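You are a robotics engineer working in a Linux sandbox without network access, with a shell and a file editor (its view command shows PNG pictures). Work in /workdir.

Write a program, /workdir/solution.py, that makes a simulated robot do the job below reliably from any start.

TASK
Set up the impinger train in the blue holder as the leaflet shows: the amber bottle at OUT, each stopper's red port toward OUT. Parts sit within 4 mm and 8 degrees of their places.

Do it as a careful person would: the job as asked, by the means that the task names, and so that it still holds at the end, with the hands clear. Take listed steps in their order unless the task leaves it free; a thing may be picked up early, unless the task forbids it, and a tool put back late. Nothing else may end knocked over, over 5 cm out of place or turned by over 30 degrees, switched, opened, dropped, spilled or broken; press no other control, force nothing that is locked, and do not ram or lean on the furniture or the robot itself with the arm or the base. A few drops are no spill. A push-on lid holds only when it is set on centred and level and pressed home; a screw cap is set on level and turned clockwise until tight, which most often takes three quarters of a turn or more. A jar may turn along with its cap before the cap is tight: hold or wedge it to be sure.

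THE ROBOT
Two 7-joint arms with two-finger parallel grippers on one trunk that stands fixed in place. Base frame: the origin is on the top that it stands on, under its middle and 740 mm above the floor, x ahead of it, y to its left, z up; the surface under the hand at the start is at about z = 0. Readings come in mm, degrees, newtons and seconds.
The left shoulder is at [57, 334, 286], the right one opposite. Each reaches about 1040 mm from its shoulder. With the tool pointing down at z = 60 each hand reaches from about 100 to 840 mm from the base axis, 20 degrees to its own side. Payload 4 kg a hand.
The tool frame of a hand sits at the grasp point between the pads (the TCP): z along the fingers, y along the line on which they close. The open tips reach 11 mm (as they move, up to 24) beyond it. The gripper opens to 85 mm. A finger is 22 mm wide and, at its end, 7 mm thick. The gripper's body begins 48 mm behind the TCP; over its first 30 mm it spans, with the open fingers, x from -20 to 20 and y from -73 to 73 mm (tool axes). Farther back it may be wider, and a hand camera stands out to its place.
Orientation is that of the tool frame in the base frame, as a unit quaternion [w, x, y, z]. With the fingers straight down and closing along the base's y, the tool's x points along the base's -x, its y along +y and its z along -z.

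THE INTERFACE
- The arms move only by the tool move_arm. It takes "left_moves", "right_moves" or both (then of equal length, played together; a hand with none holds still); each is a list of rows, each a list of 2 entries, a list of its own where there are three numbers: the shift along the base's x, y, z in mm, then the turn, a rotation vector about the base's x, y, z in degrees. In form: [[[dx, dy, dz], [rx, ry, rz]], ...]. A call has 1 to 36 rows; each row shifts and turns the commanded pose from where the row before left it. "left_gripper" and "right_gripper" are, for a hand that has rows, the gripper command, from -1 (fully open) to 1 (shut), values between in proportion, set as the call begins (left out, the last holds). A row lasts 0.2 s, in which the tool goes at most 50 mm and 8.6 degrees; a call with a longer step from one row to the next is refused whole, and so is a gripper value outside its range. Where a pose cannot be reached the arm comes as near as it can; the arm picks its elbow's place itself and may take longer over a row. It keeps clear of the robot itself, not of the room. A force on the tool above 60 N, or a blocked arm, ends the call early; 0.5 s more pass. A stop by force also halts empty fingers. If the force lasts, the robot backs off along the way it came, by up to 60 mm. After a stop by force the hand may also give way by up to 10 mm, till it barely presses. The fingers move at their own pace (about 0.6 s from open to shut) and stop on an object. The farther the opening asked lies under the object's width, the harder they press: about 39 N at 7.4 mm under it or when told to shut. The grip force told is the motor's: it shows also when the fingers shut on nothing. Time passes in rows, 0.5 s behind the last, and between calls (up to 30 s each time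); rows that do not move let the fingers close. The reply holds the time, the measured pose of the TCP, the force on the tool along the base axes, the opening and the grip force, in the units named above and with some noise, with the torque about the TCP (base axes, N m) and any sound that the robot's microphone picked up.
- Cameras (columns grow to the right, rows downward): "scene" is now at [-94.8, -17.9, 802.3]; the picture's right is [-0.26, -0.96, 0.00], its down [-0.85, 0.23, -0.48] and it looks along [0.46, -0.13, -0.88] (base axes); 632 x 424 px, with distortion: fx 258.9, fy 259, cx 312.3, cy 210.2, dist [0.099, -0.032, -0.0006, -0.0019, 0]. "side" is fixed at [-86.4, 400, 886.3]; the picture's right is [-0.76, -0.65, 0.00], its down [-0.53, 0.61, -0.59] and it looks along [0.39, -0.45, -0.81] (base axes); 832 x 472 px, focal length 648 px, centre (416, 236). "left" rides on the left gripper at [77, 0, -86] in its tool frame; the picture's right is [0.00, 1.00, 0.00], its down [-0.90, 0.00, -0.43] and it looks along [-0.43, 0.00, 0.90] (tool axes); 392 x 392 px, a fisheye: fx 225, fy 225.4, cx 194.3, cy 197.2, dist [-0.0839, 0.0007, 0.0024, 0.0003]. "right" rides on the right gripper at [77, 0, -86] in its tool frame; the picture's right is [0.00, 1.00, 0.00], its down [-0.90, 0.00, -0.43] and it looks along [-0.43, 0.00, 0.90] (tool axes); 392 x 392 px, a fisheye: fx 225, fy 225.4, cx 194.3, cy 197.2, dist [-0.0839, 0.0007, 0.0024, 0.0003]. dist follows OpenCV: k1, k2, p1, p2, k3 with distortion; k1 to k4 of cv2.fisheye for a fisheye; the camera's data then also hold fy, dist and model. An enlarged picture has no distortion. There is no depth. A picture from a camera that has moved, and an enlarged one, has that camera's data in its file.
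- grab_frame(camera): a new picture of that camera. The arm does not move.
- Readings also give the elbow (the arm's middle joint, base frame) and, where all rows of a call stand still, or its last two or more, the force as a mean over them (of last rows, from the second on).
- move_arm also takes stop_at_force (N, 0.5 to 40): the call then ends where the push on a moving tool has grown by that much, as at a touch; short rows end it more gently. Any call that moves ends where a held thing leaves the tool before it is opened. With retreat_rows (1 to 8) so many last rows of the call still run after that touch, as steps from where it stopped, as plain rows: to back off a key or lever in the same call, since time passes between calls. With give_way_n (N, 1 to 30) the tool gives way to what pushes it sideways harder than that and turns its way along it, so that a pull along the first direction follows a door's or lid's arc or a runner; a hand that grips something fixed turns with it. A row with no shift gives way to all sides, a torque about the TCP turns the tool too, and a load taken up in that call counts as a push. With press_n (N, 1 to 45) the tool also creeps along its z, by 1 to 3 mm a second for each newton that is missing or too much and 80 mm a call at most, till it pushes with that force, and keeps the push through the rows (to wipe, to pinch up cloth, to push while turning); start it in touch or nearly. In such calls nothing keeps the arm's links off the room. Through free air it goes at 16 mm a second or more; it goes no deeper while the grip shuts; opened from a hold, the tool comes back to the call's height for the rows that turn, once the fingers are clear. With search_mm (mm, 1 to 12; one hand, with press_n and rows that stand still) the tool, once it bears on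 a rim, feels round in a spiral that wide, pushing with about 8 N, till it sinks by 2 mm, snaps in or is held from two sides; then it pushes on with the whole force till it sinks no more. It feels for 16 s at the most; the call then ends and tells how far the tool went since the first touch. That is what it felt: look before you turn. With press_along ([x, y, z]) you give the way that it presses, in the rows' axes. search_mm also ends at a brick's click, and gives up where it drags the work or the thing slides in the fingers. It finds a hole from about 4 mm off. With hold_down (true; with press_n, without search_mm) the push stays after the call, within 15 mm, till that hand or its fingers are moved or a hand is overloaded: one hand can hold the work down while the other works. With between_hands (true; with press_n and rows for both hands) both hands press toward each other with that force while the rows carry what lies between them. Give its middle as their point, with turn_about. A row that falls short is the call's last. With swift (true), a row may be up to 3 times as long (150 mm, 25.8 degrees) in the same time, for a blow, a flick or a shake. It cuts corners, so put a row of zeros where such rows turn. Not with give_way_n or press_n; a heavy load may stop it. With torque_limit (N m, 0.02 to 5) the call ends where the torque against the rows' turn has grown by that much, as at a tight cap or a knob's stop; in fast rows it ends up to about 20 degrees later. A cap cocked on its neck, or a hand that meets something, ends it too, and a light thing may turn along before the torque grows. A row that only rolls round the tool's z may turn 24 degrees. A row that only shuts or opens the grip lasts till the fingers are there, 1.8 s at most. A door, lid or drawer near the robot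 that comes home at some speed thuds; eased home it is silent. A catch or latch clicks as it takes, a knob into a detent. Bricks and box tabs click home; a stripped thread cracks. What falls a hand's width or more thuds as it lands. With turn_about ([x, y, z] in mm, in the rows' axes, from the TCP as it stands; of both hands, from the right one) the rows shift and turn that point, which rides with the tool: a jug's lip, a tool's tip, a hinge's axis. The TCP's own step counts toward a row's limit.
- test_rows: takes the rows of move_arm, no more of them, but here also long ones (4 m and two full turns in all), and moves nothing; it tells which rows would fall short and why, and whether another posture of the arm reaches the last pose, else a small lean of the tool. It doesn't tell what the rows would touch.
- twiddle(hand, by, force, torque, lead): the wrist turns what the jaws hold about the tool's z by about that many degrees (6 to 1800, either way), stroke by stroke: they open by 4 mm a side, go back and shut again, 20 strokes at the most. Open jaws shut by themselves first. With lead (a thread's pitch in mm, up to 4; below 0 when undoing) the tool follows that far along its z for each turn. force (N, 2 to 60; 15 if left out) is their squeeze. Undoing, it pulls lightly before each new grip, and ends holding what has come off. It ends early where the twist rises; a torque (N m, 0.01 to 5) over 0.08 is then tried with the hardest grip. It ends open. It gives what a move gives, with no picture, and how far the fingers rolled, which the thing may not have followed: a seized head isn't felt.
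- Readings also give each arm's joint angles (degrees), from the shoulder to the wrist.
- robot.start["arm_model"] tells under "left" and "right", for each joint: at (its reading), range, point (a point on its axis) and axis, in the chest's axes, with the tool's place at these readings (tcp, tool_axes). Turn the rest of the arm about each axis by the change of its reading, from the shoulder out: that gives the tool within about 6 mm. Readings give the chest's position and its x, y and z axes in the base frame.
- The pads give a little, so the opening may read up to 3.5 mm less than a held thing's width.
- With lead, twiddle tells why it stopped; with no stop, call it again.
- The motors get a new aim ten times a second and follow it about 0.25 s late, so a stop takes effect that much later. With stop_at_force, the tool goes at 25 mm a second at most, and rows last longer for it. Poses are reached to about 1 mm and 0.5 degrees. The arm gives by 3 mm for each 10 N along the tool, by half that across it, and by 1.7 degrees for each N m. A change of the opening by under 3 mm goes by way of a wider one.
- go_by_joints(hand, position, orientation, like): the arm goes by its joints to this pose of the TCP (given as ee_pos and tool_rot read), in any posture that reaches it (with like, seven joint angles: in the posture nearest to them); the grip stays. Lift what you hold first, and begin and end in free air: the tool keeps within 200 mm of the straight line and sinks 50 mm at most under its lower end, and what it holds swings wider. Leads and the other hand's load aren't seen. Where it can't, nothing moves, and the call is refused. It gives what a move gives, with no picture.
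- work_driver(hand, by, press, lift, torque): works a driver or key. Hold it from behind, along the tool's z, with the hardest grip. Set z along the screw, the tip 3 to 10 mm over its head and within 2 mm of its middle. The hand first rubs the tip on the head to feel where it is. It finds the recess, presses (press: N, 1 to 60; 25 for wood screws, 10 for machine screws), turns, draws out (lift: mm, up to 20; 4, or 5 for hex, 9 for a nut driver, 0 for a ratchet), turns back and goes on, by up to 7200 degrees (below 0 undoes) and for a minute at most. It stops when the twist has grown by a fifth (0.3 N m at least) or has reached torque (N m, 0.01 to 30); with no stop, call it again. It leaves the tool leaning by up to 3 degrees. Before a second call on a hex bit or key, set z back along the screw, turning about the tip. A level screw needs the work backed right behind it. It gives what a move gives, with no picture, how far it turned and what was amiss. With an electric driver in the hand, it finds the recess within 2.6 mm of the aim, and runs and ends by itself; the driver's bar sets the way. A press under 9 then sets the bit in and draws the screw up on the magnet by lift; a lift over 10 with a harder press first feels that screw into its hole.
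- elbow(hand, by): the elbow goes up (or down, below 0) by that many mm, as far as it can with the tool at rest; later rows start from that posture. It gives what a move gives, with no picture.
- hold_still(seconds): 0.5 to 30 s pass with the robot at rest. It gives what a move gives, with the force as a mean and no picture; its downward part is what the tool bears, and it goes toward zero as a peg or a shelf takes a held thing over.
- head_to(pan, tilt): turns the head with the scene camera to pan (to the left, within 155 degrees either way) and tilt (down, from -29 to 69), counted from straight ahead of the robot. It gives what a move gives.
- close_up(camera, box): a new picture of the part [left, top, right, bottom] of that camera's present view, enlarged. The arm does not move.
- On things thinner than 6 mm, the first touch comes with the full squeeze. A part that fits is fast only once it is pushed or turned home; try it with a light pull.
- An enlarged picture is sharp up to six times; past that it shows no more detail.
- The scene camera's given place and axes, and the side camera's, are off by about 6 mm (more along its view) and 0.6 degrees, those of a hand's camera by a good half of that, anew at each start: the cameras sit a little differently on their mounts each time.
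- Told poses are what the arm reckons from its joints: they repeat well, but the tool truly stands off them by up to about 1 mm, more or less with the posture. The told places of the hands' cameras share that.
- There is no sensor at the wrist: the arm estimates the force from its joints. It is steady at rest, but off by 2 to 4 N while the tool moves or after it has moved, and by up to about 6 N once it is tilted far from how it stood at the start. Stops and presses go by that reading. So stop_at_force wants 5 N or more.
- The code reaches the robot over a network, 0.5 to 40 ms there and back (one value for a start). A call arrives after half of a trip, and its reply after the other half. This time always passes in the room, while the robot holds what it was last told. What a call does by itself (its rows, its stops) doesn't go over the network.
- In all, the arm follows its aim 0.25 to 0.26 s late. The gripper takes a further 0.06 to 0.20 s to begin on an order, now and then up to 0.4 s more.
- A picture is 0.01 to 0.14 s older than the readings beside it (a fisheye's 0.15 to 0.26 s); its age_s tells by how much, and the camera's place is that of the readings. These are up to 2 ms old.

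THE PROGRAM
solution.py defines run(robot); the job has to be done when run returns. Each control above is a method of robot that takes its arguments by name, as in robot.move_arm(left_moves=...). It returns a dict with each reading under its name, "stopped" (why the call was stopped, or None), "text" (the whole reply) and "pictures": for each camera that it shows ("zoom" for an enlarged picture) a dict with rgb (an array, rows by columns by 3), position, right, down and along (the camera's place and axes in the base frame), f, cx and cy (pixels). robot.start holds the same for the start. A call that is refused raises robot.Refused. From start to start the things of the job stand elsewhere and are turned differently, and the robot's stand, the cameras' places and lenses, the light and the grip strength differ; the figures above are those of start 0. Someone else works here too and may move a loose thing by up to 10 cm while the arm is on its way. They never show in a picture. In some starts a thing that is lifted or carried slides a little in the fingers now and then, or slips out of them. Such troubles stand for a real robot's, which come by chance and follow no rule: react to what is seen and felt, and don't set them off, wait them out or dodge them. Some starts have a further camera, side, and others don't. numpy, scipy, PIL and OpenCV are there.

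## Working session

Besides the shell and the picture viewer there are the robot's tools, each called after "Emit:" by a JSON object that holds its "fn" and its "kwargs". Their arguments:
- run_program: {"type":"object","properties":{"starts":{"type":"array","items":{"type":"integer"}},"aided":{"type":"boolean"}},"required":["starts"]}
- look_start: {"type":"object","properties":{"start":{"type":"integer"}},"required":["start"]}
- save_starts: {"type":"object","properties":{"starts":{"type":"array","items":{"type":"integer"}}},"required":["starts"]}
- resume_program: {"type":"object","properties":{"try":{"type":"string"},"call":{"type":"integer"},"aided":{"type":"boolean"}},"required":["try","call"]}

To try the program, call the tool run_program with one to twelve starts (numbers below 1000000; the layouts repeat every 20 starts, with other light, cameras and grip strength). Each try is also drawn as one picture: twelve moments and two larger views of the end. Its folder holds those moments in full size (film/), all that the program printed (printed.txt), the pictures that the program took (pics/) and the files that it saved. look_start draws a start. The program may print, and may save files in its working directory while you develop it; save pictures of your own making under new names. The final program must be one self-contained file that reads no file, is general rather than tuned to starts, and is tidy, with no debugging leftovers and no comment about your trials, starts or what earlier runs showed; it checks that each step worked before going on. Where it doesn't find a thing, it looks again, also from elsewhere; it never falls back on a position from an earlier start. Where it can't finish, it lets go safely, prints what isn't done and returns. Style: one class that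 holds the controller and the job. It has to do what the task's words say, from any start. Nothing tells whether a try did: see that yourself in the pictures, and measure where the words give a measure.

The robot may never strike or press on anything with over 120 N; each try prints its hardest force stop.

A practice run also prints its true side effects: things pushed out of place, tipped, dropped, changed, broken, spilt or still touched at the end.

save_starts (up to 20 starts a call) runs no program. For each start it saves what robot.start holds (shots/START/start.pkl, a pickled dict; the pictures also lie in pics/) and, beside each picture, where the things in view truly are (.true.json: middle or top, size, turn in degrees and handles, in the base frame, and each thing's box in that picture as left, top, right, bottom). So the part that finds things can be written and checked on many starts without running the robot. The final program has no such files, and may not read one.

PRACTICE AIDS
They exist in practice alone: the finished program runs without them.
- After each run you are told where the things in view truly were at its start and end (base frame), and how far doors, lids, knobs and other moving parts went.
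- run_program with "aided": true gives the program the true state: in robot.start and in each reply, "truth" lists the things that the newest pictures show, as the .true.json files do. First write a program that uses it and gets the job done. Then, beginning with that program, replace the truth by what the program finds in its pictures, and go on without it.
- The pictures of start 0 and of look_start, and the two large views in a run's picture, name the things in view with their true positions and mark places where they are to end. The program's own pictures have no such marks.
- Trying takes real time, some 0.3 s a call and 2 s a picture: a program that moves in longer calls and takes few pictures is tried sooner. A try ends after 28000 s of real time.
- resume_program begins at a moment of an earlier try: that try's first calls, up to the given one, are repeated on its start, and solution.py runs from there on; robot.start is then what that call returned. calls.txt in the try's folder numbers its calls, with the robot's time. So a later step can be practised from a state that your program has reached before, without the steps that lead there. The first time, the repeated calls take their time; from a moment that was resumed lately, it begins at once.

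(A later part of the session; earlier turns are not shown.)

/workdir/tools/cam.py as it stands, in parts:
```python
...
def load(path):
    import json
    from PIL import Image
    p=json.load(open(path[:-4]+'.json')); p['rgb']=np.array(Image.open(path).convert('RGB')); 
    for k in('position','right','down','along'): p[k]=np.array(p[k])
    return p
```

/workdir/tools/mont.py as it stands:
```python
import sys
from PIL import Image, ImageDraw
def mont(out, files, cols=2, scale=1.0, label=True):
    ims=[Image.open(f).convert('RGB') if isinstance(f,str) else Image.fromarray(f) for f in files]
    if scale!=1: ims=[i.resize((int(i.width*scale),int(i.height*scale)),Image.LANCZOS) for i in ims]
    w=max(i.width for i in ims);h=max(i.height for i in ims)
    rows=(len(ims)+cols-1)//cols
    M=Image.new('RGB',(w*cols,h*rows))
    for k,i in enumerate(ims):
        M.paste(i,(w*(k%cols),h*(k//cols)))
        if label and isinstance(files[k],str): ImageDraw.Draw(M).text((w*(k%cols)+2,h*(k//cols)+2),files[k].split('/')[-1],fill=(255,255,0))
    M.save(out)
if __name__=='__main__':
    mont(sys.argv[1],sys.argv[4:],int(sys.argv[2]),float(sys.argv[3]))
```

Emit:
{"fn": "run_program", "kwargs": {"starts": [0,6], "aided": true}}

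```text
start 0: the program ran to its end; ended at 1136 s after 568 calls; force stops 1, the hardest at 64 N; side effects: trn inlet is still touched; picture: runs/007_start0/film.png
truly, at the start (base frame, mm): clear impinger bottle middle [170.0, 21.0, 50.0], turned -149.0 degrees; impinger stopper middle [450.0, 21.0, 20.0], turned -122.0 degrees; dip tube middle [285.0, 260.0, 64.0], turned 90.0 degrees; clear impinger bottle middle [260.0, 191.0, 50.0], turned -116.0 degrees; impinger stopper middle [371.0, 109.0, 20.0], turned 95.0 degrees; dip tube middle [325.0, 260.0, 64.0], turned 90.0 degrees; clear impinger bottle middle [256.0, 81.0, 50.0], turned 178.0 degrees; impinger stopper middle [237.0, -455.0, 20.0], turned -38.0 degrees; dip tube middle [365.0, 260.0, 64.0], turned 90.0 degrees; amber impinger bottle middle [399.0, 170.0, 50.0], turned 105.0 degrees; impinger stopper middle [347.0, -483.0, 20.0], turned -150.0 degrees; dip tube middle [405.0, 260.0, 64.0], turned 90.0 degrees; glass bend middle [385.0, -56.0, 20.0], turned 86.0 degrees; glass bend middle [430.0, -183.0, 20.0], turned -110.0 degrees; glass bend middle [450.0, -537.0, 20.0], turned -137.0 degrees; inlet filter middle [445.0, -62.0, 23.0], turned 58.0 degrees
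truly, at the end (base frame, mm): clear impinger bottle middle [315.0, -78.0, 56.0], turned -135.0 degrees; impinger stopper middle [318.0, -12.0, 114.0], turned -88.0 degrees; dip tube middle [314.0, -133.0, 76.0], turned 54.0 degrees; clear impinger bottle middle [315.0, -141.0, 56.0], turned 128.0 degrees; impinger stopper middle [315.0, -76.0, 114.0], turned -90.0 degrees; dip tube middle [314.0, -71.0, 77.0], turned -12.0 degrees; clear impinger bottle middle [316.0, -15.0, 57.0], turned -165.0 degrees; impinger stopper middle [237.0, -455.0, 20.0], turned -38.0 degrees; dip tube middle [317.0, -5.0, 76.0], turned -6.0 degrees; amber impinger bottle middle [415.0, 81.0, 50.0], turned 99.0 degrees; impinger stopper middle [316.0, -141.0, 114.0], turned -80.0 degrees; dip tube middle [405.0, 260.0, 64.0], turned 90.0 degrees; glass bend middle [385.0, -56.0, 20.0], turned 86.0 degrees; glass bend middle [317.0, -43.0, 143.0], turned -94.0 degrees; glass bend middle [434.0, -146.0, 5.0], turned -37.0 degrees; inlet filter middle [318.0, -3.0, 144.0], turned -108.0 degrees
amber bottle: the amber bottle is not where it was
amber bottle: the amber bottle is not where it was
amber bottle: the amber bottle does not go in
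amber bottle: the hand touched something
glass bend: the glass bend is not where it was
glass bend: the glass bend is not where it was
glass bend: the glass bend is not where it was
glass bend: the glass bend is not where it was
inlet filter: the inlet filter does not go in
inlet filter: the inlet filter does not go in
ine 1177, in check_grip
    pose, score = locate([(pic, what.form)], pose, frame, (1.8, 1.2, 0), freedom, self.screen(self.held))
                  ~~~~~~^^^^^^^^^^^^^^^^^^^^^^^^^^^^^^^^^^^^^^^^^^^^^^^^^^^^^^^^^^^^^^^^^^^^^^^^^^^^^^^^^
  File "solution.py", line 1354, in locate
    _say(f'   fit #{getattr(views[-1][0], "n", 0)} {n} s {s:.2f} d {d[:3, 3]} r {turn_of(d)}', _truth(n, p))
                                                                                 ~~~~~~~^^^
  File "solution.py", line 33, in turn_of
    return Rotation.from_matrix(pose[:3, :3]).as_rotvec(degrees=True)
           ~~~~~~~~~~~~~~~~~~~~^^^^^^^^^^^^^^
  File "scipy/spatial/transform/_rotation.pyx", line 1143, in scipy.spatial.transform._rotation.Rotation.from_matrix
ValueError: Non-positive determinant (left-handed or null coordinate frame) in rotation matrix 0: [[ 0.  0. -0.]
 [ 0.  0. -0.]
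 [-0. -0.  0.]].

start 6: the program ran to its end; ended at 1227 s after 583 calls; force stops 0; side effects: none; picture: runs/007_start6/film.png
truly, at the start (base frame, mm): clear impinger bottle middle [207.0, 28.0, 50.0], turned 166.0 degrees; impinger stopper middle [400.0, 168.0, 20.0], turned -122.0 degrees; dip tube middle [285.0, 260.0, 64.0], turned 90.0 degrees; clear impinger bottle middle [119.0, 171.0, 50.0], turned -109.0 degrees; impinger stopper middle [549.0, 178.0, 20.0], turned -94.0 degrees; dip tube middle [325.0, 260.0, 64.0], turned 90.0 degrees; clear impinger bottle middle [382.0, 99.0, 50.0], turned 2.0 degrees; impinger stopper middle [201.0, -446.0, 20.0], turned 81.0 degrees; dip tube middle [365.0, 260.0, 64.0], turned 90.0 degrees; amber impinger bottle middle [189.0, 177.0, 50.0], turned -93.0 degrees; impinger stopper middle [378.0, -480.0, 20.0], turned -41.0 degrees; dip tube middle [405.0, 260.0, 64.0], turned 90.0 degrees; glass bend middle [438.0, -399.0, 20.0], turned -7.0 degrees; glass bend middle [159.0, -335.0, 20.0], turned 63.0 degrees; glass bend middle [387.0, -39.0, 20.0], turned 116.0 degrees; inlet filter middle [188.0, -149.0, 23.0], turned -167.0 degrees
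truly, at the end (base frame, mm): clear impinger bottle middle [315.0, -17.0, 56.0], turned 180.0 degrees; impinger stopper middle [315.0, -17.0, 114.0], turned -67.0 degrees; dip tube middle [315.0, -196.0, 76.0], turned 151.0 degrees; clear impinger bottle middle [315.0, -141.0, 56.0], turned 175.0 degrees; impinger stopper middle [314.0, -79.0, 114.0], turned -108.0 degrees; dip tube middle [316.0, -132.0, 76.0], turned 4.0 degrees; clear impinger bottle middle [315.0, -79.0, 56.0], turned -45.0 degrees; impinger stopper middle [315.0, -204.0, 114.0], turned -90.0 degrees; dip tube middle [311.0, -9.0, 76.0], turned 7.0 degrees; amber impinger bottle middle [315.0, -204.0, 56.0], turned 133.0 degrees; impinger stopper middle [315.0, -141.0, 114.0], turned -95.0 degrees; dip tube middle [317.0, -70.0, 76.0], turned 64.0 degrees; glass bend middle [206.0, 171.0, 20.0], turned 134.0 degrees; glass bend middle [159.0, -335.0, 20.0], turned 63.0 degrees; glass bend middle [315.0, -109.0, 142.0], turned 95.0 degrees; inlet filter middle [188.0, -149.0, 23.0], turned -167.0 degrees
glass bend: the glass bend does not go in
glass bend: the glass bend does not go in
glass bend: the arm fell short
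glass bend: the arm fell short
glass bend: the glass bend does not go in
glass bend: the glass bend does not go in
glass bend: the glass bend does not go in
                    ~~~~~~^^^^^^^^^^^^^^^^^^^^^^^^^^^^^^^^^^^^^^^^^^^^^^^^^^^^^^^^^^^^^^^^^^^^^^^^^^^^^^^
                              reach, freedom, self.screen(part))
                              ^^^^^^^^^^^^^^^^^^^^^^^^^^^^^^^^^^
  File "solution.py", line 1354, in locate
    _say(f'   fit #{getattr(views[-1][0], "n", 0)} {n} s {s:.2f} d {d[:3, 3]} r {turn_of(d)}', _truth(n, p))
                                                                                 ~~~~~~~^^^
  File "solution.py", line 33, in turn_of
    return Rotation.from_matrix(pose[:3, :3]).as_rotvec(degrees=True)
           ~~~~~~~~~~~~~~~~~~~~^^^^^^^^^^^^^^
  File "scipy/spatial/transform/_rotation.pyx", line 1143, in scipy.spatial.transform._rotation.Rotation.from_matrix
ValueError: Non-positive determinant (left-handed or null coordinate frame) in rotation matrix 0: [[ 0. -0. -0.]
 [-0.  0.  0.]
 [-0.  0.  0.]].
```

```bash
cd /workdir; head -c 14000 runs/007_start6/log.txt
```

```text
1 t2 l move 7 [  0.    0.  142.5]  -> [446.1 113.9 400.3] F [ 0.7 -1.   0.3] w 85.2 0.0  
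2 t3 r move 4 [ 0.   0.  42.7]  -> [ 383.  -254.4  400.1] F [ 0.2 -1.3  0.9] w 85.2 0.1  
3 t12 r go_b 0   -> [ 300.2 -620.1  419.6] F [2.5 1.2 2.3] w 85.2 0.1  
4 t15 l go_b 0   -> [299.3 620.3 419.5] F [ 0.7 -0.6  0.1] w 85.2 0.0  
6 t16 l move 4 [0 0 0] {'left_gripper': -1.0} -> [299.8 620.  419.3] F [ 0.7  0.  -0.3] w 85.2 0.1  
9 t18 l move 4 [0 0 0] {'left_gripper': 0.06} -> [300.1 620.1 419.4] F [ 0.6 -0.8  0.1] w 40.4 0.1  
12 t20 r move 4 [0 0 0] {'right_gripper': -1.0} -> [ 300.2 -619.9  419.7] F [0.  1.1 1.7] w 85.2 0.0  
15 t22 r move 4 [0 0 0] {'right_gripper': 0.06} -> [ 300.2 -619.9  419.6] F [0.3 1.6 1.7] w 39.6 0.0  
25 t30 r move 17 [  -3.9  499.1 -137.6] {'right_gripper': -1.0} -> [ 295.8 -121.4  282.2] F [ 1.1 -1.6  2.9] w 84.8 0.1  
27 t35 r move 18 [-185.6 -409.3   29.8] {'right_gripper': -1.0} -> [ 110.3 -529.3  311.4] F [-0.5 -0.6  2.3] w 84.8 0.2  
   note #28 stopp(201,-447):74 clear(187,-475):31
29 t38 r move 8 [204.2  -8.1   0.6] {'right_gripper': -1.0} -> [ 315.1 -538.3  312. ] F [-1.4  0.8  1.2] w 84.8 0.2  
   note #30 stopp(379,-480):70 glass(439,-399):69 hose_L(417,-381):44
31 t42 r move 8 [211.7  -3.5   0. ] {'right_gripper': -1.0} -> [ 526.4 -541.6  311.9] F [-0.7  0.2  1.2] w 84.8 0.0  
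   note #32 
33 t47 r move 8 [ -1.4 211.5   0.1] {'right_gripper': -1.0} -> [ 524.5 -330.   312. ] F [ 1.3 -0.6  1.6] w 84.8 0.0  
   note #34 
35 t51 r move 8 [-214.5   -0.1    0. ] {'right_gripper': -1.0} -> [ 310.4 -330.7  312.3] F [ 1.1 -0.6  1.3] w 84.8 0.0  
   note #36 stopp(201,-447):76 stopp(378,-480):71 glass(159,-336):63 inlet(188,-149):63 hose(154,-216):44 hose_L(138,-351):40 clear(382,-454):36
37 t56 r move 13 [-211.8   99.1   -0.3] {'right_gripper': -1.0} -> [  98.1 -231.4  312.2] F [ 0.8 -0.1  1.6] w 84.8 0.0  
   note #38 stopp(202,-446):78 glass(387,-39):71 clear(188,-414):34 hose_L(417,-44):34
39 t64 r move 23 [ 12.  101.9  -0.2] {'right_gripper': -1.0} -> [ 110.2 -129.4  312.1] F [ 0.5 -0.7  2.3] w 84.8 0.0  
   note #40 inlet(189,-149):80
41 t68 r move 8 [204.3   6.7  -0.1] {'right_gripper': -1.0} -> [ 315.6 -122.6  312.3] F [-0.5  2.3  1.6] w 84.8 0.1  
   note #42 glass(388,-40):72 clear(324,-81):32 clear(324,-185):30
43 t71 r move 8 [211.2   4.3  -0.3] {'right_gripper': -1.0} -> [ 525.9 -118.7  311.6] F [0.8 0.8 1.8] w 84.8 0.0  
   note #44 glass(388,-40):74
45 t76 r move 18 [-225.9 -501.3  108.4]  -> [ 299.8 -620.   420. ] F [2.1 0.6 0.5] w 84.8 0.0  
46 t81 l move 18 [ 226.7 -501.8 -107.4] {'left_gripper': -1.0} -> [526.9 118.  312.3] F [-0.7  0.   0.9] w 85.2 0.0  
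   note #47 clear(383,98):73 stopp(400,167):71 stopp(549,177):67 hose_L(360,-26):39
48 t85 l move 8 [-212.4    4.6   -0.3] {'left_gripper': -1.0} -> [314.6 123.7 311.8] F [ 0.  -2.3  0.3] w 85.2 0.1  
   note #49 clear(207,27):77 glass(386,-40):74 stopp(399,168):72 dip(364,260):68 dip(324,259):66 dip(284,259):63
50 t90 l move 8 [-204.4    5.6    0.2] {'left_gripper': -1.0} -> [109.6 128.5 312.3] F [-0.6 -1.2  1. ] w 85.2 0.1  
   note #51 amber(188,175):80 clear(118,169):60
52 t96 l move 12 [-11.  299.9  -0.3] {'left_gripper': -1.0} -> [ 98.8 428.  311.5] F [-0.2 -0.3  0.6] w 85.2 0.1  
   note #53 amber(189,179):80 clear(119,173):73 dip(324,261):73 dip(285,261):69 clear(234,399):42 clear(232,547):35 clear(302,543):34 clear(373,471):33 clear(373,544):31
54 t101 l move 13 [211.2 -98.1   0.5] {'left_gripper': -1.0} -> [310.5 330.2 312. ] F [-0.2 -0.6 -1. ] w 85.2 0.0  
   note #55 dip(365,260):81 stopp(401,168):79 dip(405,260):79 dip(285,260):70 clear(280,397):42
56 t106 l move 8 [214.5  -0.3   0. ] {'left_gripper': -1.0} -> [524.8 329.8 311.7] F [-0.9 -1.1  0.2] w 85.2 0.0  
   note #57 stopp(550,177):74 clear(467,470):36
MAP clear(187,-475):31 glass(439,-399):69 hose_L(417,-381):44 stopp(378,-480):71 glass(159,-336):63 hose(154,-216):44 hose_L(138,-351):40 clear(382,-454):36 stopp(202,-446):78 clear(188,-414):34 hose_L(417,-44):34 inlet(189,-149):80 clear(324,-81):32 clear(324,-185):30 clear(383,98):73 hose_L(360,-26):39 clear(207,27):77 glass(386,-40):74 amber(189,179):80 clear(119,173):73 dip(324,261):73 clear(234,399):42 clear(232,547):35 clear(302,543):34 clear(373,471):33 clear(373,544):31 dip(365,260):81 stopp(401,168):79 dip(405,260):79 dip(285,260):70 clear(280,397):42 stopp(550,177):74 clear(467,470):36
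FIX [([315.7, -110.1, 0.0], -89.8), ([515.5, -101.1, 0.0], -91.9), ([343.5, -340.0, 0.0], -90.2), ([345.0, 260.3, 0.0], 0.1)]
== 0 clear bottle try 1 real 153 cpu 33
58 t112 l move 14 [-322.6 -283.4  -54.7] {'left_gripper': -0.41} -> [201.5  46.1 257.7] F [-0.6 -0.5  0.9] w 60.4 0.0  
   note #59 clear(206,27):64
  take clear bottle [206.2  26.6  -0. ] left cost 35 lean 0/0 w 36 direct True
60 t115 l move 6 [   4.7  -19.5 -119.5] {'left_gripper': -0.18} -> [206.4  27.  137.6] F [ 0.2 -0.3  1.7] w 50.4 0.0  
   fit #61 clear bottle s 0.66 d [ 0.2 -0.4 -0. ] r [ 0. -0.  0.] c [206.4  26.3  50. ] err [-0.6 -1.7 -0. ] yaw 0.0/166.0 tilt 0.0/0
62 t118 l move 11 [ -0.   -0.7 -39.4] {'stop_at_force': 9} -> [206.9  26.4  98. ] F [-0.8 -1.   2.2] w 50.4 0.0  
   fit #63 clear bottle s 0.62 d [ 0.1  0.2 -0. ] r [0. 0. 0.] c [206.5  26.4  50. ] err [-0.5 -1.6 -0. ] yaw 0.0/166.0 tilt 0.0/0
64 t119 l move 2 [-0.4  0.   0.2]  -> [206.3  26.6  98.3] F [-0.3 -0.7  1. ] w 50.4 0.0  
65 t120 l move 2 [ 0.2 -0.2 -0.1]  -> [206.1  25.7  98.5] F [ 0.2 -0.5  0.2] w 50.4 0.0  
66 t121 l move 2 [ 0.4  0.7 -0.3]  -> [207.3  26.4  98.3] F [-0.4 -1.   0.8] w 50.4 0.1  
67 t122 l move 2 [-0.8  0.  -0.1]  -> [206.4  26.5  97.3] F [ 0.  -0.7  0.1] w 50.4 0.0  
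68 t124 l move 4 [0 0 0] {'left_gripper': 0.36} -> [206.5  26.5  97.4] F [-0.2 -0.8  1.1] w 36.0 38.3  
69 t126 l move 8 [ 0.  0. 63.]  -> [206.5  26.7 161.4] F [-0.8 -0.2 -1.7] w 36.0 38.8  
70 t127 l move 5 [76.  13.5  3. ]  -> [282.4  40.1 164.2] F [-1.2 -0.2 -1.8] w 36.0 38.3  
   fit #71 holder s 0.88 d [-1.4 -0.5  0. ] r [-0.  -0.  -0.4] c [ 313.7 -110.6   20. ]
   fit #71 clear bottle s 0.64 d [ 0.7  1.3 -0.9] r [-0.2 -1.1  0. ] c [280.7  40.8 115.9] err [-1.3 -0.2 -1.1] yaw 15.2/-179.0 tilt 1.0/0
72 t130 l move 9 [ 33.  -57.6 -18.9]  -> [315.5 -17.7 145.3] F [-0.4 -0.3  0.8] w 36.0 38.1  
   fit #73 holder s 0.72 d [0.  0.5 0. ] r [-0.  0.  0.] c [ 313.8 -110.1   20. ]
   fit #73 clear bottle s 0.67 d [-0.1 -0.2  0. ] r [ 0.   0.5 -0. ] c [314.5 -18.1  97. ] err [-0.5 -0.1 -1. ] yaw 14.9/-179.0 tilt 0.4/1
74 t131 l move 2 [-0.2  0.7 -0. ]  -> [314.9 -16.6 145.3] F [-0.8 -0.5  0.2] w 36.0 38.6  
75 t132 l move 2 [ 0.4 -0.4 -0. ]  -> [315.7 -17.3 144.6] F [-0.5 -0.8  0.1] w 36.0 38.4  
76 t133 l move 2 [-0.4  0.3  0.7]  -> [314.6 -17.  145.7] F [-0.3 -0.5 -0.4] w 36.0 37.9  
77 t134 l move 2 [ 0.7  0.  -0.4]  -> [315.5 -16.9 145.3] F [ 0.2 -0.8 -0.7] w 36.0 38.5  
78 t136 l move 17 [  0.   0. -46.] {'stop_at_force': 12} -> [315.  -17.  138.5] F [-0.2 -1.  -1.5] w 36.0 38.2 stopped in row 8 (left hand): the force on the tool changed by as much as was asked; the commanded pose now lies on the row's line, as far along as the tool got stopped in row 8 (left hand): the force on the tool changed by as much as was asked; the commanded pose now lies on the row's line, as far along as the tool got
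79 t155 l move 3 [0 0 0] {'press_n': 15, 'search_mm': 3, 'press_along': [0, 0, -1]} -> [316.2 -16.7 103.5] F [-4.9 -3.5  8.5] w 36.0 38.2  the left tool went since the first touch: [0.8, 1.0, 0.0]
80 t157 l move 3 [0 0 0] {'left_gripper': -0.04} -> [316.  -16.8 103.5] F [-1.4 -0.2  0.8] w 44.0 0.1  
81 t159 l move 7 [-0.2  0.8 40. ]  -> [318.3 -13.  138.8] F [-1.1  0.3 -0.8] w 44.0 0.0  
   fit #82 clear bottle s 0.66 d [-1.2 -0.5  0.4] r [1.2 0.4 0. ] c [313.8 -18.   55.6] err [-1.2 -1.  -0.4] yaw 14.8/-179.0 tilt 0.5/0
  done
== 1 clear bottle try 1 real 230 cpu 36
83 t166 l move 15 [ 45.2 105.9 118.2] {'left_gripper': -0.41} -> [363.1  93.  257.4] F [-0.6 -0.9 -0.8] w 60.0 0.1  
   note #84 stopp(399,167):76 glass(387,-41):75 clear(382,99):68
  take clear bottle [381.8  98.5  -0. ] left cost 97 lean 0/0 w 36 direct True
85 t172 l move 6 [  18.7    5.5 -119.2] {'left_gripper': -0.18} -> [382.4  98.6 137.5] F [ 0.1 -1.4  0.1] w 50.0 0.1  
   fit #86 clear bottle s 0.65 d [0.3 0.2 0. ] r [-0.  0.  0.] c [382.1  98.7  50. ] err [ 0.1 -0.3  0. ] yaw 0.0/2.0 tilt 0.0/0
87 t175 l move 11 [ -0.3   0.1 -39.3] {'stop_at_force': 9} -> [382.3  99.4  98.6] F [ 0.3 -0.7  0.8] w 50.0 0.0  
   fit #88 clear bottle s 0.64 d [ 0.5  0.1 -0. ] r [-0.  0. -0.] c [382.6  98.8  50. ] err [ 0.6 -0.2 -0. ] yaw 0.0/2.0 tilt 0.0/0
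89 t176 l move 2 [ 0.3 -0.6 -0.4]  -> [382.1  98.3  98.4] F [-1.7 -0.5  0.6] w 50.0 0.1  
90 t177 l move 2 [ 0.5  0.5 -0.2]  -> [383.3  98.5  97.6] F [ 0.5 -0.2  0.7] w 50.0 0.0  
91 t178 l move 2 [-0.7  0.3  0.6]  -> [382.1  98.7  98.5] F [-0.5  0.3  0.1] w 50.0 0.0  
92 t179 l move 2 [ 0.5  0.1 -0.3]  -> [382.7  99.1  97.9] F [-1.1 -1.3  0.6] w 50.0 0.1  
93 t180 l move 4 [0 0 0] {'left_gripper': 0.36} -> [382.5  99.   97.9] F [-0.7 -0.2  0.8] w 34.8 28.0  
94 t183 l move 8 [ 0.  0. 63.]  -> [383.2  99.2 161.2] F [-0.9 -1.   0.2] w 34.8 27.9  
95 t186 l move 16 [-133.  -160.7   63.7]  -> [249.5 -61.6 224.8] F [ 0.  -0.5  0.1] w 34.8 27.6  
   fit #96 holder s 0.87 d [-0.2 -1.   0. ] r [-0.   0.   0.2] c [ 313.8 -111.1   20. ]
   fit #96 clear bottle s 0.59 d [ 1.1  0.7 -1.2] r [ 0.3 -1.   0. ] c [247.5 -62.2 175.7] err [-1.5 -0.2 -1.3] yaw -29.9/-28.0 tilt 0.9/0
97 t190 l move 15 [ 65.5 -18.1 -78.7]  -> [315.1 -79.5 145.9] F [-0.5  0.  -0.7] w 34.8 28.1  
   fit #98 holder s 0.67 d [-0.4  0.1  0. ] r [0. 0. 0.] c [ 313.3 -111.    20. ]
   fit #98 clear bottle s 0.68 d [-0.2 -0.2  0.4] r [-0.   0.2  0. ] c [314.3 -79.7  97.2] err [-1.7 -0.7 -0.8] yaw -30.3/-29.0 tilt 0.3/1
99 t191 l move 2 [-0.8 -0.2 -0.2]  -> [314.6 -80.  146. ] F [-1.1 -0.4  0.7] w 34.8 28.2  
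100 t192 l move 2 [-0.3  0.3 -0.3]  -> [314.4 -79.6 145.9] F [-0.9  0.4  0.1] w 34.8 27.9  
101 t193 l move 2 [-0.1 -0.1 -0.2]  -> [314.2 -79.8 145.9] F [-0.3 -0.9 -1. ] w 34.8 28.0  
102 t194 l move 2 [ 0.1  0.1 -0.2]  -> [314.1 -79.7 145.6] F [-0.3 -0.4  0.5] w 34.8 28.6  
103 t196 l move 17 [  0.   0. -46.] {'stop_at_force': 12} -> [314.3 -79.9 137.3] F [0.  0.7 0. ] w 34.8 27.5 stopped in row 9 (left hand): the force on the tool changed by as much as was asked; the commanded pose now lies on the row's line, as far along as the tool got stopped in row 9 (left hand): the force on the tool changed by as much as was asked; the commanded pose now lies on the row's line, as far along as the tool got
104 t215 l move 3 [0 0 0] {'press_n': 15, 'search_mm': 3, 'press_along': [0, 0, -1]} -> [315.7 -80.5 103.9] F [0.3 6.4 7.6] w 34.8 28.6  the left tool went since the first touch: [1.2, -0.5, -0.1]
105 t217 l move 3 [0 0 0] {'left_gripper': -0.01} -> [315.5 -80.4 103.9] F [-0.9 -0.9 -1.3] w 43.2 0.0  
106 t219 l move 7 [-0.5 -0.  40. ]  -> [314.4 -84.  140.7] F [ 0.1 -0.2 -1. ] w 43.2 0.1  
   fit #107 clear bottle s 0.66 d [-0.2  1.   0.4] r [-0.  1. -0.] c [314.6 -79.4  55.6] err [-0.4 -0.4 -0.4] yaw -30.9/-30.0 tilt 1.0/0
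  done
== 2 clear bottle try 1 real 320 cpu 44
108 t226 l move 26 [-14.4 704.  279.3]  -> [300.  619.8 420.1] F [-1.3 -0.8 -0.2] w 43.2 0.0  
109 t232 r move 28 [-200.5  787.3 -162.8] {'right_gripper': -0.41} -> [ 99.4 167.  256.8] F [1.9 0.8 1.4] w 60.0 0.1  
   note #110 amber(189,177):95 clear(119,171):62
  take clear bottle [118.8 170.9  -0. ] right cost 41 lean 0/0 w 36 direct True
111 t235 r move 6 [  19.4    3.9 -118.6] {'right_gripper': -0.18} -> [119.8 171.2 138.4] F [-0.1  0.3  3.4] w 50.0 0.0  
   fit #112 clear bottle s 0.63 d [0.3 0.  0. ] r [-0.  0. -0.] c [119.1 170.9  50. ] err [ 0.1 -0.1  0. ] yaw -0.0/-109.0 tilt 0.0/0
113 t238 r move 11 [ -0.7  -0.3 -40.2] {'stop_at_force': 9} -> [118.8 170.8  97.8] F [0.7 1.7 0.7] w 50.0 0.0  
   fit #114 clear bottle s 0.67 d [0.8 0.1 0. ] r [-0.  0.  0.] c [119.9 171.   50. ] err [0.9 0.  0. ] yaw 0.0/-109.0 tilt 0.0/0
115 t238 r move 2 [1.1 0.2 0.4]  -> [119.6 171.8  98. ] F [ 0.6 -1.   1. ] w 50.0 0.0  
116 t239 r move 2 [ 0.3 -0.8  0.2]  -> [119.7 170.9  98.9] F [ 0.3 -0.7  1.5] w 50.0 0.0  
117 t240 r move 2 [ 0.2  0.1 -0.7]  -> [120.  170.7  98. ] F [0.4 0.1 1.1] w 50.0 0.0  
118 t241 r move 2 [-0.1  0.3  0.2]  -> [120.  170.8  98.2] F [0.2 0.5 1.2] w 50.0 0.1  
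119 t243 r move 4 [0 0 0] {'right_gripper': 0.36} -> [120.  170.8  98.3] F [0.6 0.4 1.5] w 36.0 31.5  
120 t245 r move 8 [ 0.  0. 63.]  -> [120.2 171.2 161.5] F [ 0.8 -1.1  0.5] w 36.0 31.7  
121 t250 r move 20 [ 160.2 -256.1   63.8]  -> [279.6 -85.1 225. ] F [0.9 1.1 2. ] w 36.0 31.9  
   fit #122 holder s 0.82 d [2.3 1.5 0. ] r [ 0.   0.  -0.1] c [ 315.7 -109.5   20. ]
   fit #122 clear bottle s 0.68 d [ 0.2 -0.2  0.3] r [-0.6 -0.1 -0. ] c [280.  -84.7 177. ] err [ 1.  -0.7 -0. ] yaw -74.4/177.0 tilt 0.5/0
123 t253 r move 15 [ 36.  -55.7 -80. ]  -> [ 316.3 -140.4  145.3] F [ 0.2 -0.4  1.4] w 36.0 31.9  
   fit #124 holder s 0.67 d [-0.4  0.4  0. ] r [ 0.   0.  -0.1] c [ 315.4 -109.1   20. ]
   fit #124 clear bottle s 0.70 d [ 0.4  0.2 -0.2] r [ 0.  -0.6 -0. ] c [ 315.8 -139.5   97.1] err [-0.2  0.5  0.1] yaw -75.4/176.0 tilt 0.4/0
125 t254 r move 2 [-0.6 -0.3 -0.1]  -> [ 315.9 -141.8  145.9] F [ 0.2 -0.3  1.8] w 36.0 31.2  
126 t255 r move 2 [-0.2  1.1 -0.7]  -> [ 315.  -140.   144.7] F [ 0.1 -1.3  0. ] w 36.0 31.7  
127 t256 r move 2 [ 0.7 -0.7  0.5]  -> [ 316.  -141.3  144.4] F [0.4 0.6 0.6] w 36.0 31.2  
128 t257 r move 2 [-0.3  0.6  0.8]  -> [ 315.4 -139.8  145.8] F [1.8 0.2 0.8] w 36.0 31.5  
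129 t262 r move 17 [  0.   0. -46.] {'stop_at_force': 12} -> [ 316.1 -140.8  103.9] F [-0.6 -0.1  3.1] w 36.0 31.9 stopped in row 17 (right hand): the force on the tool changed by as much as was asked; the commanded pose now lies on the row's line, as far along as the tool got stopped in row 17 (right hand): the force on the tool changed by as much as was asked; the commanded pose now lies on the row's line, as far along as 
```

View /workdir/runs/007_start6/film.png

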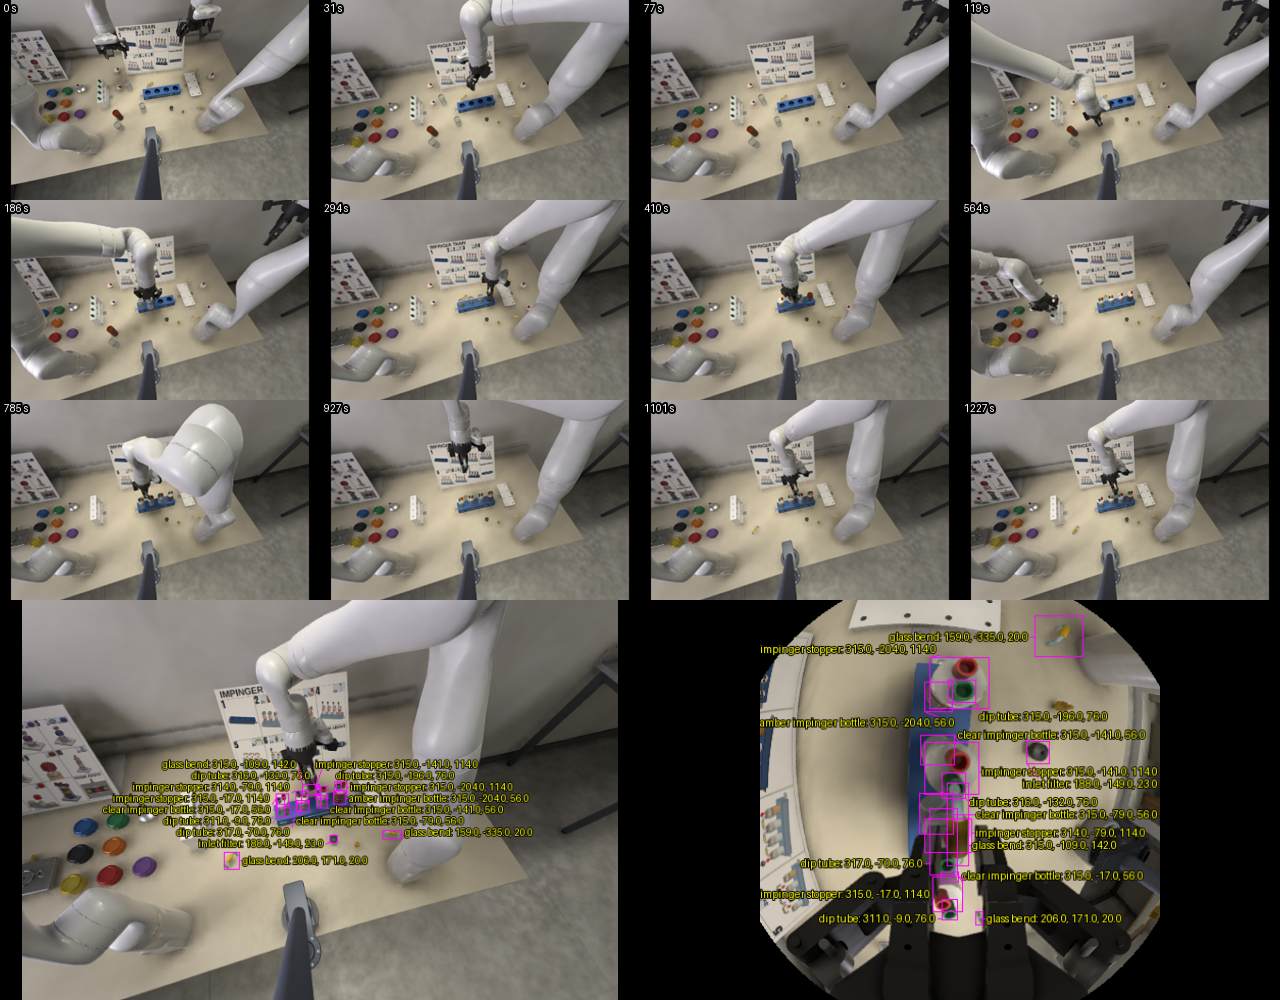

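```bash
cd /workdir; cat > tools/lg.sh <<'EOF'
#!/bin/bash
# usage: lg.sh run from to   (compact log between step numbers)
awk -v a="$2" -v b="$3" '/^== /{on=($2>=a && $2<=b)} on' /workdir/runs/$1/log.txt | sed -E 's/stopped in row ([0-9]+) \([a-z]+ hand\): the force on the tool changed.*/STOP \1/; s/\[ +/[/g; s/ +/ /g; s/ \]/]/g; s/.(left|right)_gripper.: /g/; s/.stop_at_force.: /saf/; s/, .press_along.: \[0, 0, -1\]//; s/ move / /; s/-0\. /0 /g; s/-0\.\]/0]/g; s/\. / /g; s/\.\]/]/g'
EOF
chmod +x tools/lg.sh; tools/lg.sh 007_start6 4 4; tools/lg.sh 007_start6 8 9
cat > tools/t13.py <<'EOF'
exec(open('tools/dev.py').read())
D=pickle.load(open('runs/007_start6/dev.pkl','rb'))
cmd={}; 
for n,c,k,r in D['calls']:
    if c=='go_by_joints': cmd[k['hand']]=np.array(k['position'])
    if c=='move_arm':
        h='left' if 'left_moves' in k else 'right'
        if h not in cmd: continue
        d=np.sum([x[0] for x in k[h+'_moves']],0); cmd[h]=cmd[h]+d; e=np.array(r[h+'_ee_pos'])-cmd[h]
        if n<78 or 108<n<129: print(n,h[0],len(k[h+'_moves']),d,e)
        if r['stopped'] or 'press_n' in k: cmd[h]=np.array(r[h+'_ee_pos'])
EOF
python3 tools/t13.py
```

```text
== 4 stopper try 1 real 424 cpu 49
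155 t306 r 14 [79.4 381.5 105.8] {g-0.41} -> [394.4 179.1 249.9] F [-0.1 -0.4 2.1] w 60.0 0.0 
 note #156 stopp(401,170):80
 take stopper [400.7 169.5 0] right cost 46 lean 0/0 w 38 direct True
157 t309 r 7 [6.3 -9.6 -174] {g-0.22} -> [401.1 169.4 75.7] F [-0.7 0.7 1.3] w 52.0 0.1 
 fit #158 stopper s 0.76 d [-0.2 -0.4 0] r [0 0 -1.8] c [400.6 169 20] err [0.6 1 0] yaw -121.3/-122.0 tilt 0.0/0
159 t310 r 2 [-0.5 -0.4 0.2] -> [400.2 169.9 76.2] F [1.5 0 1] w 52.0 0.0 
160 t311 r 2 [0.4 -0.9 -0.3] -> [401.2 168.4 76.3] F [0 1.2 0.6] w 52.0 0.0 
161 t314 r 11 [-0.6 0.6 -40.4] {saf9} -> [400.3 168.6 36.1] F [0.9 0.4 -0.1] w 52.0 0.1 
 fit #162 stopper s 0.67 d [-0.2 -0.1 0] r [0 0 0.1] c [400.4 168.9 20] err [0.4 0.9 0] yaw -121.2/-122.0 tilt 0.0/0
163 t315 r 2 [0.1 0.3 -0.2] -> [400.5 169.9 36.2] F [0.4 -0.3 -0.1] w 52.0 0.1 
164 t316 r 2 [-0.1 -1 -0.3] -> [400.3 168.2 35.3] F [2 0.9 1.6] w 52.4 0.0 
165 t318 r 2 [0.1 0.7 0.6] -> [400.6 169.4 36.3] F [1.2 0.8 0.8] w 52.0 0.0 
166 t319 r 2 [-0.2 -0.5 -0.4] -> [400.6 169.4 36.2] F [0.9 1.7 0.2] w 52.0 0.1 
167 t321 r 4 [0 0 0] {g0.32} -> [400.2 168.8 36.4] F [1 2.2 2.4] w 37.6 38.0 
168 t323 r 6 [0 0 37] -> [400.5 169.1 72.7] F [-0.4 -0.3 -0.9] w 37.6 37.7 
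169 t326 r 15 [-121.5 -128.3 92.7] -> [278.7 40.3 165.4] F [-0.1 0.3 1.7] w 37.6 37.9 
 fit #170 clear bottle s 0.71 d [1.7 1.2 0] r [0 0 0] c [315.1 -16.5 54] err [0.1 0.5 -2] yaw 14.8/-179.0 tilt 0.0/0
 fit #170 stopper s 0.72 d [-0.4 -0.4 -0.8] r [-0.2 -0.1 -0.6] c [279.2 40.4 148.2] err [0.2 1.4 -0.8] yaw -90.9/-91.0 tilt 0.2/0
171 t329 r 10 [35.9 -56.8 -19.2] -> [314.2 -16.9 146.3] F [0.6 1.1 1] w 37.6 38.0 
 fit #172 clear bottle s 0.50 d [0.4 -0.6 0] r [0 0 0] c [315.5 -17.1 54] err [0.5 -0.1 -2] yaw 14.8/-179.0 tilt 0.0/0
 fit #172 stopper s 0.69 d [-0.6 0 0.3] r [0 -0.1 -0.2] c [315 -17.3 129.4] err [0 0.7 -0.6] yaw -90.0/-90.0 tilt 0.3/0
173 t330 r 2 [0.5 0.3 -0.4] -> [314.3 -16.6 146.3] F [1.2 1.9 1.8] w 37.6 37.4 
174 t331 r 2 [0.4 0 -0.4] -> [315.6 -16 145.1] F [1.5 -0.1 1.3] w 37.6 38.3 
175 t332 r 2 [-0.9 -0.6 0.8] -> [314.4 -16.5 146] F [0.2 0.3 0.5] w 37.6 38.3 
176 t333 r 2 [0.3 -0.1 -0.1] -> [314.4 -16.4 145.7] F [1.5 -0.6 0.8] w 37.6 38.2 
177 t336 r 11 [0 0 -20] {saf12} -> [314.5 -16.5 130.3] F [0.8 0.5 1.2] w 37.6 37.8 STOP 11
178 t337 r 3 [0 0 0] {g-0.07} -> [314.5 -16.5 130.3] F [0.7 0.6 0.7] w 45.2 0.0 
179 t339 r 7 [0.2 0.3 40] -> [315 -16 170.4] F [-0.2 0.6 1.5] w 45.2 0.0 
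 fit #180 stopper s 0.77 d [-0.3 -0.1 0] r [-0.1 -0.2 0.3] c [315 -17.1 113.4] err [0 -0.1 -0.6] yaw -89.2/-89.0 tilt 0.2/0
 done
== 8 dip tube try 1 real 609 cpu 58
258 t469 r 17 [-0.6 -441.8 256.9] -> [299.7 -620.1 420.6] F [1.4 0.8 2.2] w 45.2 0.1 
259 t472 l 13 [45.4 -365.3 -137.6] {g-0.41} -> [345.2 254.7 282.6] F [0.4 0.5 0.6] w 60.4 0.0 
 note #260 dip(365,259):72 dip(325,259):64 dip(285,259):50 inlet_L(346,312):40 clear(290,380):34
 take dip tube [365.1 259.2 6] left cost 38 lean 0/0 w 14 direct True
261 t476 l 6 [19.9 4.5 -109.6] {g0.34} -> [365.8 259.5 173.2] F [-1.3 0.3 0.9] w 28.4 0.0 
 fit #262 head s 0.76 d [-0.6 0.1 0] r [0 0 0] c [364.5 259.3 64] err [-0.5 -0.7 0] yaw -0.0/90.0 tilt 0.0/0
263 t477 l 2 [-1.3 -0.2 -0.2] -> [364.7 259.6 173] F [-0.5 -0.3 0.1] w 28.4 0.0 
264 t479 l 11 [-0.2 -0.3 -40] {saf9} -> [364.4 259.4 132.6] F [0.2 -0.2 1.1] w 28.4 0.0 
 fit #265 head s 0.72 d [0 0.2 0] r [0 0 0] c [364.5 259.6 64] err [-0.5 -0.4 0] yaw 0.0/90.0 tilt 0.0/0
266 t480 l 2 [0.1 0.2 0.4] -> [364.6 259.4 132.7] F [0 -0.4 1.1] w 28.4 0.0 
267 t481 l 2 [-0.1 0.2 0.3] -> [364.3 259.4 132.5] F [-0.8 -0.5 0.7] w 28.4 0.0 
268 t482 l 2 [0.2 0.2 0.5] -> [364.8 260.4 133.9] F [-0.9 -0.3 0.3] w 28.4 0.0 
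269 t483 l 2 [-0.3 -0.8 -0.9] -> [364.3 259.3 132.5] F [0.2 0.1 -0.9] w 28.4 0.1 
270 t485 l 4 [0 0 0] {g0.88} -> [364.4 259.2 132.5] F [-0.3 0.3 1] w 13.6 29.2 
271 t488 l 14 [0 0 135] -> [364.1 259.9 267.4] F [-0.5 -1.3 0.2] w 13.6 28.8 
272 t492 l 17 [-49.5 -224.3 -9.9] -> [314.8 34.9 257.7] F [0.4 0.4 0.2] w 13.6 28.8 
 fit #273 stopper s 0.83 d [0.4 -1.5 0] r [0 0 0.4] c [315.4 -18.7 112] err [0.4 -1.7 -2] yaw -88.8/-89.0 tilt 0.0/0
 fit #273 dip tube s 0.70 d [-0.8 1 -1.4] r [0 -0.2 0] c [314 34.2 187.8] err [0 0.2 -1.2] yaw -104.7/-15.0 tilt 0.4/0
274 t494 l 7 [1.3 -44 -8.8] -> [316 -9.2 248.9] F [-0.6 0.8 1.3] w 13.6 29.0 
 fit #275 stopper s 0.66 d [-1.2 1 0] r [0 0 -0.8] c [314.1 -17.7 112] err [-0.9 -0.7 -2] yaw -89.5/-89.0 tilt 0.0/0
 fit #275 dip tube s 0.68 d [0.7 0.1 -0.3] r [0 0.4 0] c [314.9 -10.3 178.8] err [-1.1 0.7 -1.2] yaw -104.7/-15.0 tilt 0.6/0
276 t495 l 2 [-1 0.4 0.3] -> [314.9 -9.2 248.9] F [-1.2 0.1 -0.3] w 13.6 28.3 
277 t496 l 2 [0.1 0.4 0.3] -> [315.3 -7.9 249.9] F [-1.8 -0.3 0.2] w 13.6 29.0 
278 t497 l 2 [-0.3 -0.9 -0.7] -> [315 -9.1 248.7] F [0 1.4 -0.5] w 13.6 28.2 
279 t498 l 2 [0 0.3 0.5] -> [315.1 -9.1 248.7] F [-0.5 -0.9 0.3] w 13.6 28.8 
280 t505 l 29 [0 0 -108] {saf12} -> [315.1 -9.5 144.7] F [-0.3 1.1 7.8] w 13.6 28.7 
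281 t506 l 3 [0 0 0] {g0.49} -> [315.1 -9.5 144.8] F [-0.2 0.7 1.2] w 21.6 0.0 
282 t508 l 7 [0.3 -0.1 40] -> [314.9 -8.7 181.3] F [0.1 0.4 -0.5] w 21.6 0.0 
 fit #283 head s 0.70 d [-0.4 0.2 0] r [0.5 -0.7 0] c [313.9 -9.3 74.5] err [-0.1 0.7 -1.5] yaw -105.2/-16.0 tilt 0.6/0
 done
== 9 dip tube try 1 real 666 cpu 62
284 t513 l 11 [85.1 288.2 101.3] {g-0.41} -> [400.4 279.7 282.2] F [0 0.2 -0.7] w 60.4 0.0 
 note #285 dip(406,260):76 dip(326,260):72 dip(286,260):68 clear(428,435):34
 take dip tube [405.5 259.6 6] left cost 40 lean 0/0 w 14 direct True
286 t518 l 6 [5.1 -20.1 -109.2] {g0.34} -> [405.3 259.4 173.2] F [-0.1 0.1 1] w 28.4 0.1 
 fit #287 head s 0.77 d [-1 0.4 0] r [0 0 0] c [404.5 260.1 64] err [-0.5 0.1 0] yaw 0.0/90.0 tilt 0.0/0
288 t519 l 2 [-0.8 0.7 -0.2] -> [404.3 259.7 173.2] F [0 -0.6 0.8] w 28.4 0.0 
289 t522 l 11 [0.2 0.4 -40.2] {saf9} -> [404.5 260.3 132.7] F [-0.6 -0.1 0.9] w 28.4 0.2 
 fit #290 head s 0.72 d [0.3 -0.1 0] r [0 0 0] c [404.8 260 64] err [-0.2 0 0] yaw 0.0/90.0 tilt 0.0/0
291 t523 l 2 [0.3 -0.3 0.3] -> [405.2 259.5 132.7] F [-0.4 0.3 1.3] w 28.4 0.0 
292 t524 l 2 [-0.4 0.5 0.3] -> [404.3 260.6 133.8] F [-0.8 1.1 0] w 28.4 0.1 
293 t524 l 2 [0.5 -0.6 -0.8] -> [405.3 259.8 132.6] F [-0.9 -0.9 -0.1] w 28.4 0.0 
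294 t525 l 2 [-0.5 0.2 0.4] -> [405.1 259.8 132.6] F [-0.3 0.3 0.5] w 28.4 0.0 
295 t527 l 4 [0 0 0] {g0.88} -> [404.8 260.2 132.9] F [-0.5 -0.8 0.1] w 13.6 29.2 
296 t530 l 14 [0 0 135] -> [404.1 259.7 267.6] F [-0.8 0.4 -0.8] w 13.6 29.6 
297 t534 l 15 [-89.6 -286.9 0.3] -> [314.8 -26.8 267.3] F [0.9 0 0.9] w 13.6 29.5 
 fit #298 stopper s 0.78 d [0 -0.1 0] r [0 0 -0.1] c [314.7 -80.1 112] err [-0.3 -1.1 -2] yaw -90.8/-91.0 tilt 0.0/0
 fit #298 dip tube s 0.65 d [0.7 1.5 -1.3] r [-0.6 0.1 0] c [313.7 -26.6 197.1] err [-1.3 0.4 -1.9] yaw -15.0/74.0 tilt 0.5/0
299 t536 l 8 [1.6 -45.2 -18.1] -> [316.4 -72 249.9] F [-0.6 -0.9 0.8] w 13.6 29.6 
 fit #300 stopper s 0.71 d [0 0.4 0] r [0 0 0.4] c [314.7 -79.6 112] err [-0.3 -0.6 -2] yaw -90.4/-91.0 tilt 0.0/0
 fit #300 dip tube s 0.53 d [0 -0.2 -0.2] r [0 -0.1 0] c [315.4 -71.7 179.5] err [-0.6 0.3 -1.5] yaw -14.9/74.0 tilt 0.3/0
301 t538 l 2 [-0.3 0.4 -0.5] -> [316.6 -71.9 249.6] F [-1.2 0.6 0.9] w 13.6 29.6 
302 t539 l 2 [-0.5 0.3 -0.2] -> [315.6 -71.6 249.6] F [-0.5 -0.9 1.1] w 13.6 29.9 
303 t540 l 2 [0.5 0 -0.2] -> [316 -71.7 248.3] F [-0.3 -0.9 1.2] w 13.6 29.9 
304 t540 l 2 [0.1 0.1 1.1] -> [316 -71.4 249.4] F [-1.1 0.7 0.4] w 13.6 30.2 
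305 t547 l 29 [0 0 -108] {saf12} -> [316.5 -71.8 144.5] F [-0.5 1.8 7.1] w 13.6 29.3 
306 t549 l 3 [0 0 0] {g0.49} -> [316.4 -71.7 144.5] F [-1.3 1.5 0.3] w 21.6 0.1 
307 t551 l 7 [0.1 0 40] -> [315.9 -71.1 181.9] F [-0.2 -1 -1.2] w 21.6 0.0 
 fit #308 head s 0.65 d [0 -0.3 0.7] r [0.7 -0.6 0] c [315.9 -71 74.8] err [-0.1 1 -1.2] yaw -15.0/74.0 tilt 1.1/0
 done
6 l 4 [0 0 0] [-0.2  0.  -0.7]
9 l 4 [0 0 0] [ 0.1  0.1 -0.6]
12 r 4 [0 0 0] [ 0.2  0.1 -0.3]
15 r 4 [0 0 0] [ 0.2  0.1 -0.4]
25 r 17 [  -3.93  499.12 -137.6 ] [-0.27 -0.52 -0.2 ]
27 r 18 [-185.65 -409.28   29.8 ] [-0.12  0.86 -0.8 ]
29 r 8 [204.2   -8.15   0.6 ] [ 0.48  0.01 -0.8 ]
31 r 8 [211.69  -3.52   0.  ] [ 0.1   0.23 -0.9 ]
33 r 8 [ -1.4  211.52   0.1 ] [-0.4   0.31 -0.9 ]
35 r 8 [-214.5    -0.08    0.  ] [-0.   -0.31 -0.6 ]
37 r 13 [-211.76   99.12   -0.3 ] [-0.54 -0.13 -0.4 ]
39 r 23 [ 12.05 101.91  -0.2 ] [-0.49 -0.05 -0.3 ]
41 r 8 [204.29   6.69  -0.1 ] [0.62 0.07 0.  ]
43 r 8 [211.19   4.26  -0.3 ] [-0.26 -0.29 -0.4 ]
45 r 18 [-225.9 -501.3  108.4] [-0.46 -0.29 -0.4 ]
46 l 18 [ 226.69 -501.82 -107.4 ] [ 0.21 -0.18 -0.3 ]
48 l 8 [-212.4     4.55   -0.3 ] [ 0.31  0.97 -0.5 ]
50 l 8 [-204.45    5.62    0.2 ] [-0.24  0.15 -0.2 ]
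52 l 12 [-10.96 299.92  -0.3 ] [-0.07 -0.27 -0.7 ]
54 l 13 [211.2  -98.08   0.5 ] [ 0.43  0.   -0.7 ]
56 l 8 [214.5   -0.28   0.  ] [ 0.23 -0.12 -1.  ]
58 l 14 [-322.56 -283.36  -54.7 ] [-0.51 -0.45 -0.3 ]
60 l 6 [   4.68  -19.47 -119.54] [-0.3  -0.09 -0.86]
62 l 11 [ -0.01  -0.74 -39.44] [ 0.21  0.05 -1.02]
64 l 2 [-0.41  0.03  0.16] [ 0.02  0.23 -0.88]
65 l 2 [ 0.19 -0.17 -0.14] [-0.37 -0.5  -0.54]
66 l 2 [ 0.39  0.73 -0.34] [ 0.44 -0.53 -0.39]
67 l 2 [-0.81  0.03 -0.14] [ 0.35 -0.45 -1.25]
68 l 4 [0 0 0] [ 0.45 -0.45 -1.15]
69 l 8 [ 0.  0. 63.] [ 0.45 -0.25 -0.15]
70 l 5 [75.99 13.49  3.  ] [ 0.36 -0.34 -0.35]
72 l 9 [ 33.02 -57.59 -18.89] [ 0.44 -0.55 -0.36]
74 l 2 [-0.22  0.71 -0.02] [ 0.06 -0.16 -0.35]
75 l 2 [ 0.38 -0.39 -0.02] [ 0.48 -0.47 -1.03]
76 l 2 [-0.42  0.31  0.68] [-0.2  -0.48 -0.61]
77 l 2 [ 0.68  0.01 -0.42] [ 0.02 -0.39 -0.59]
109 r 28 [-200.49  787.33 -162.8 ] [-0.38 -0.62 -0.8 ]
111 r 6 [  19.43    3.9  -118.64] [ 0.6  -0.32 -0.56]
113 r 11 [ -0.72  -0.28 -40.24] [ 0.31 -0.44 -0.92]
115 r 2 [1.05 0.21 0.36] [ 0.06  0.35 -1.08]
116 r 2 [ 0.25 -0.79  0.16] [-0.09  0.24 -0.34]
117 r 2 [ 0.15  0.11 -0.74] [ 0.06 -0.07 -0.49]
118 r 2 [-0.15  0.31  0.16] [ 0.21 -0.29 -0.45]
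119 r 4 [0 0 0] [ 0.21 -0.29 -0.35]
120 r 8 [ 0.  0. 63.] [ 0.41  0.11 -0.15]
121 r 20 [ 160.19 -256.12   63.8 ] [-0.39 -0.07 -0.45]
123 r 15 [ 36.05 -55.72 -79.96] [ 0.27  0.35 -0.19]
125 r 2 [-0.63 -0.29 -0.1 ] [ 0.5  -0.75  0.51]
126 r 2 [-0.23  1.11 -0.7 ] [-0.17 -0.06  0.01]
127 r 2 [ 0.67 -0.69  0.5 ] [ 0.16 -0.66 -0.79]
128 r 2 [-0.33  0.61  0.8 ] [-0.11  0.23 -0.19]
```

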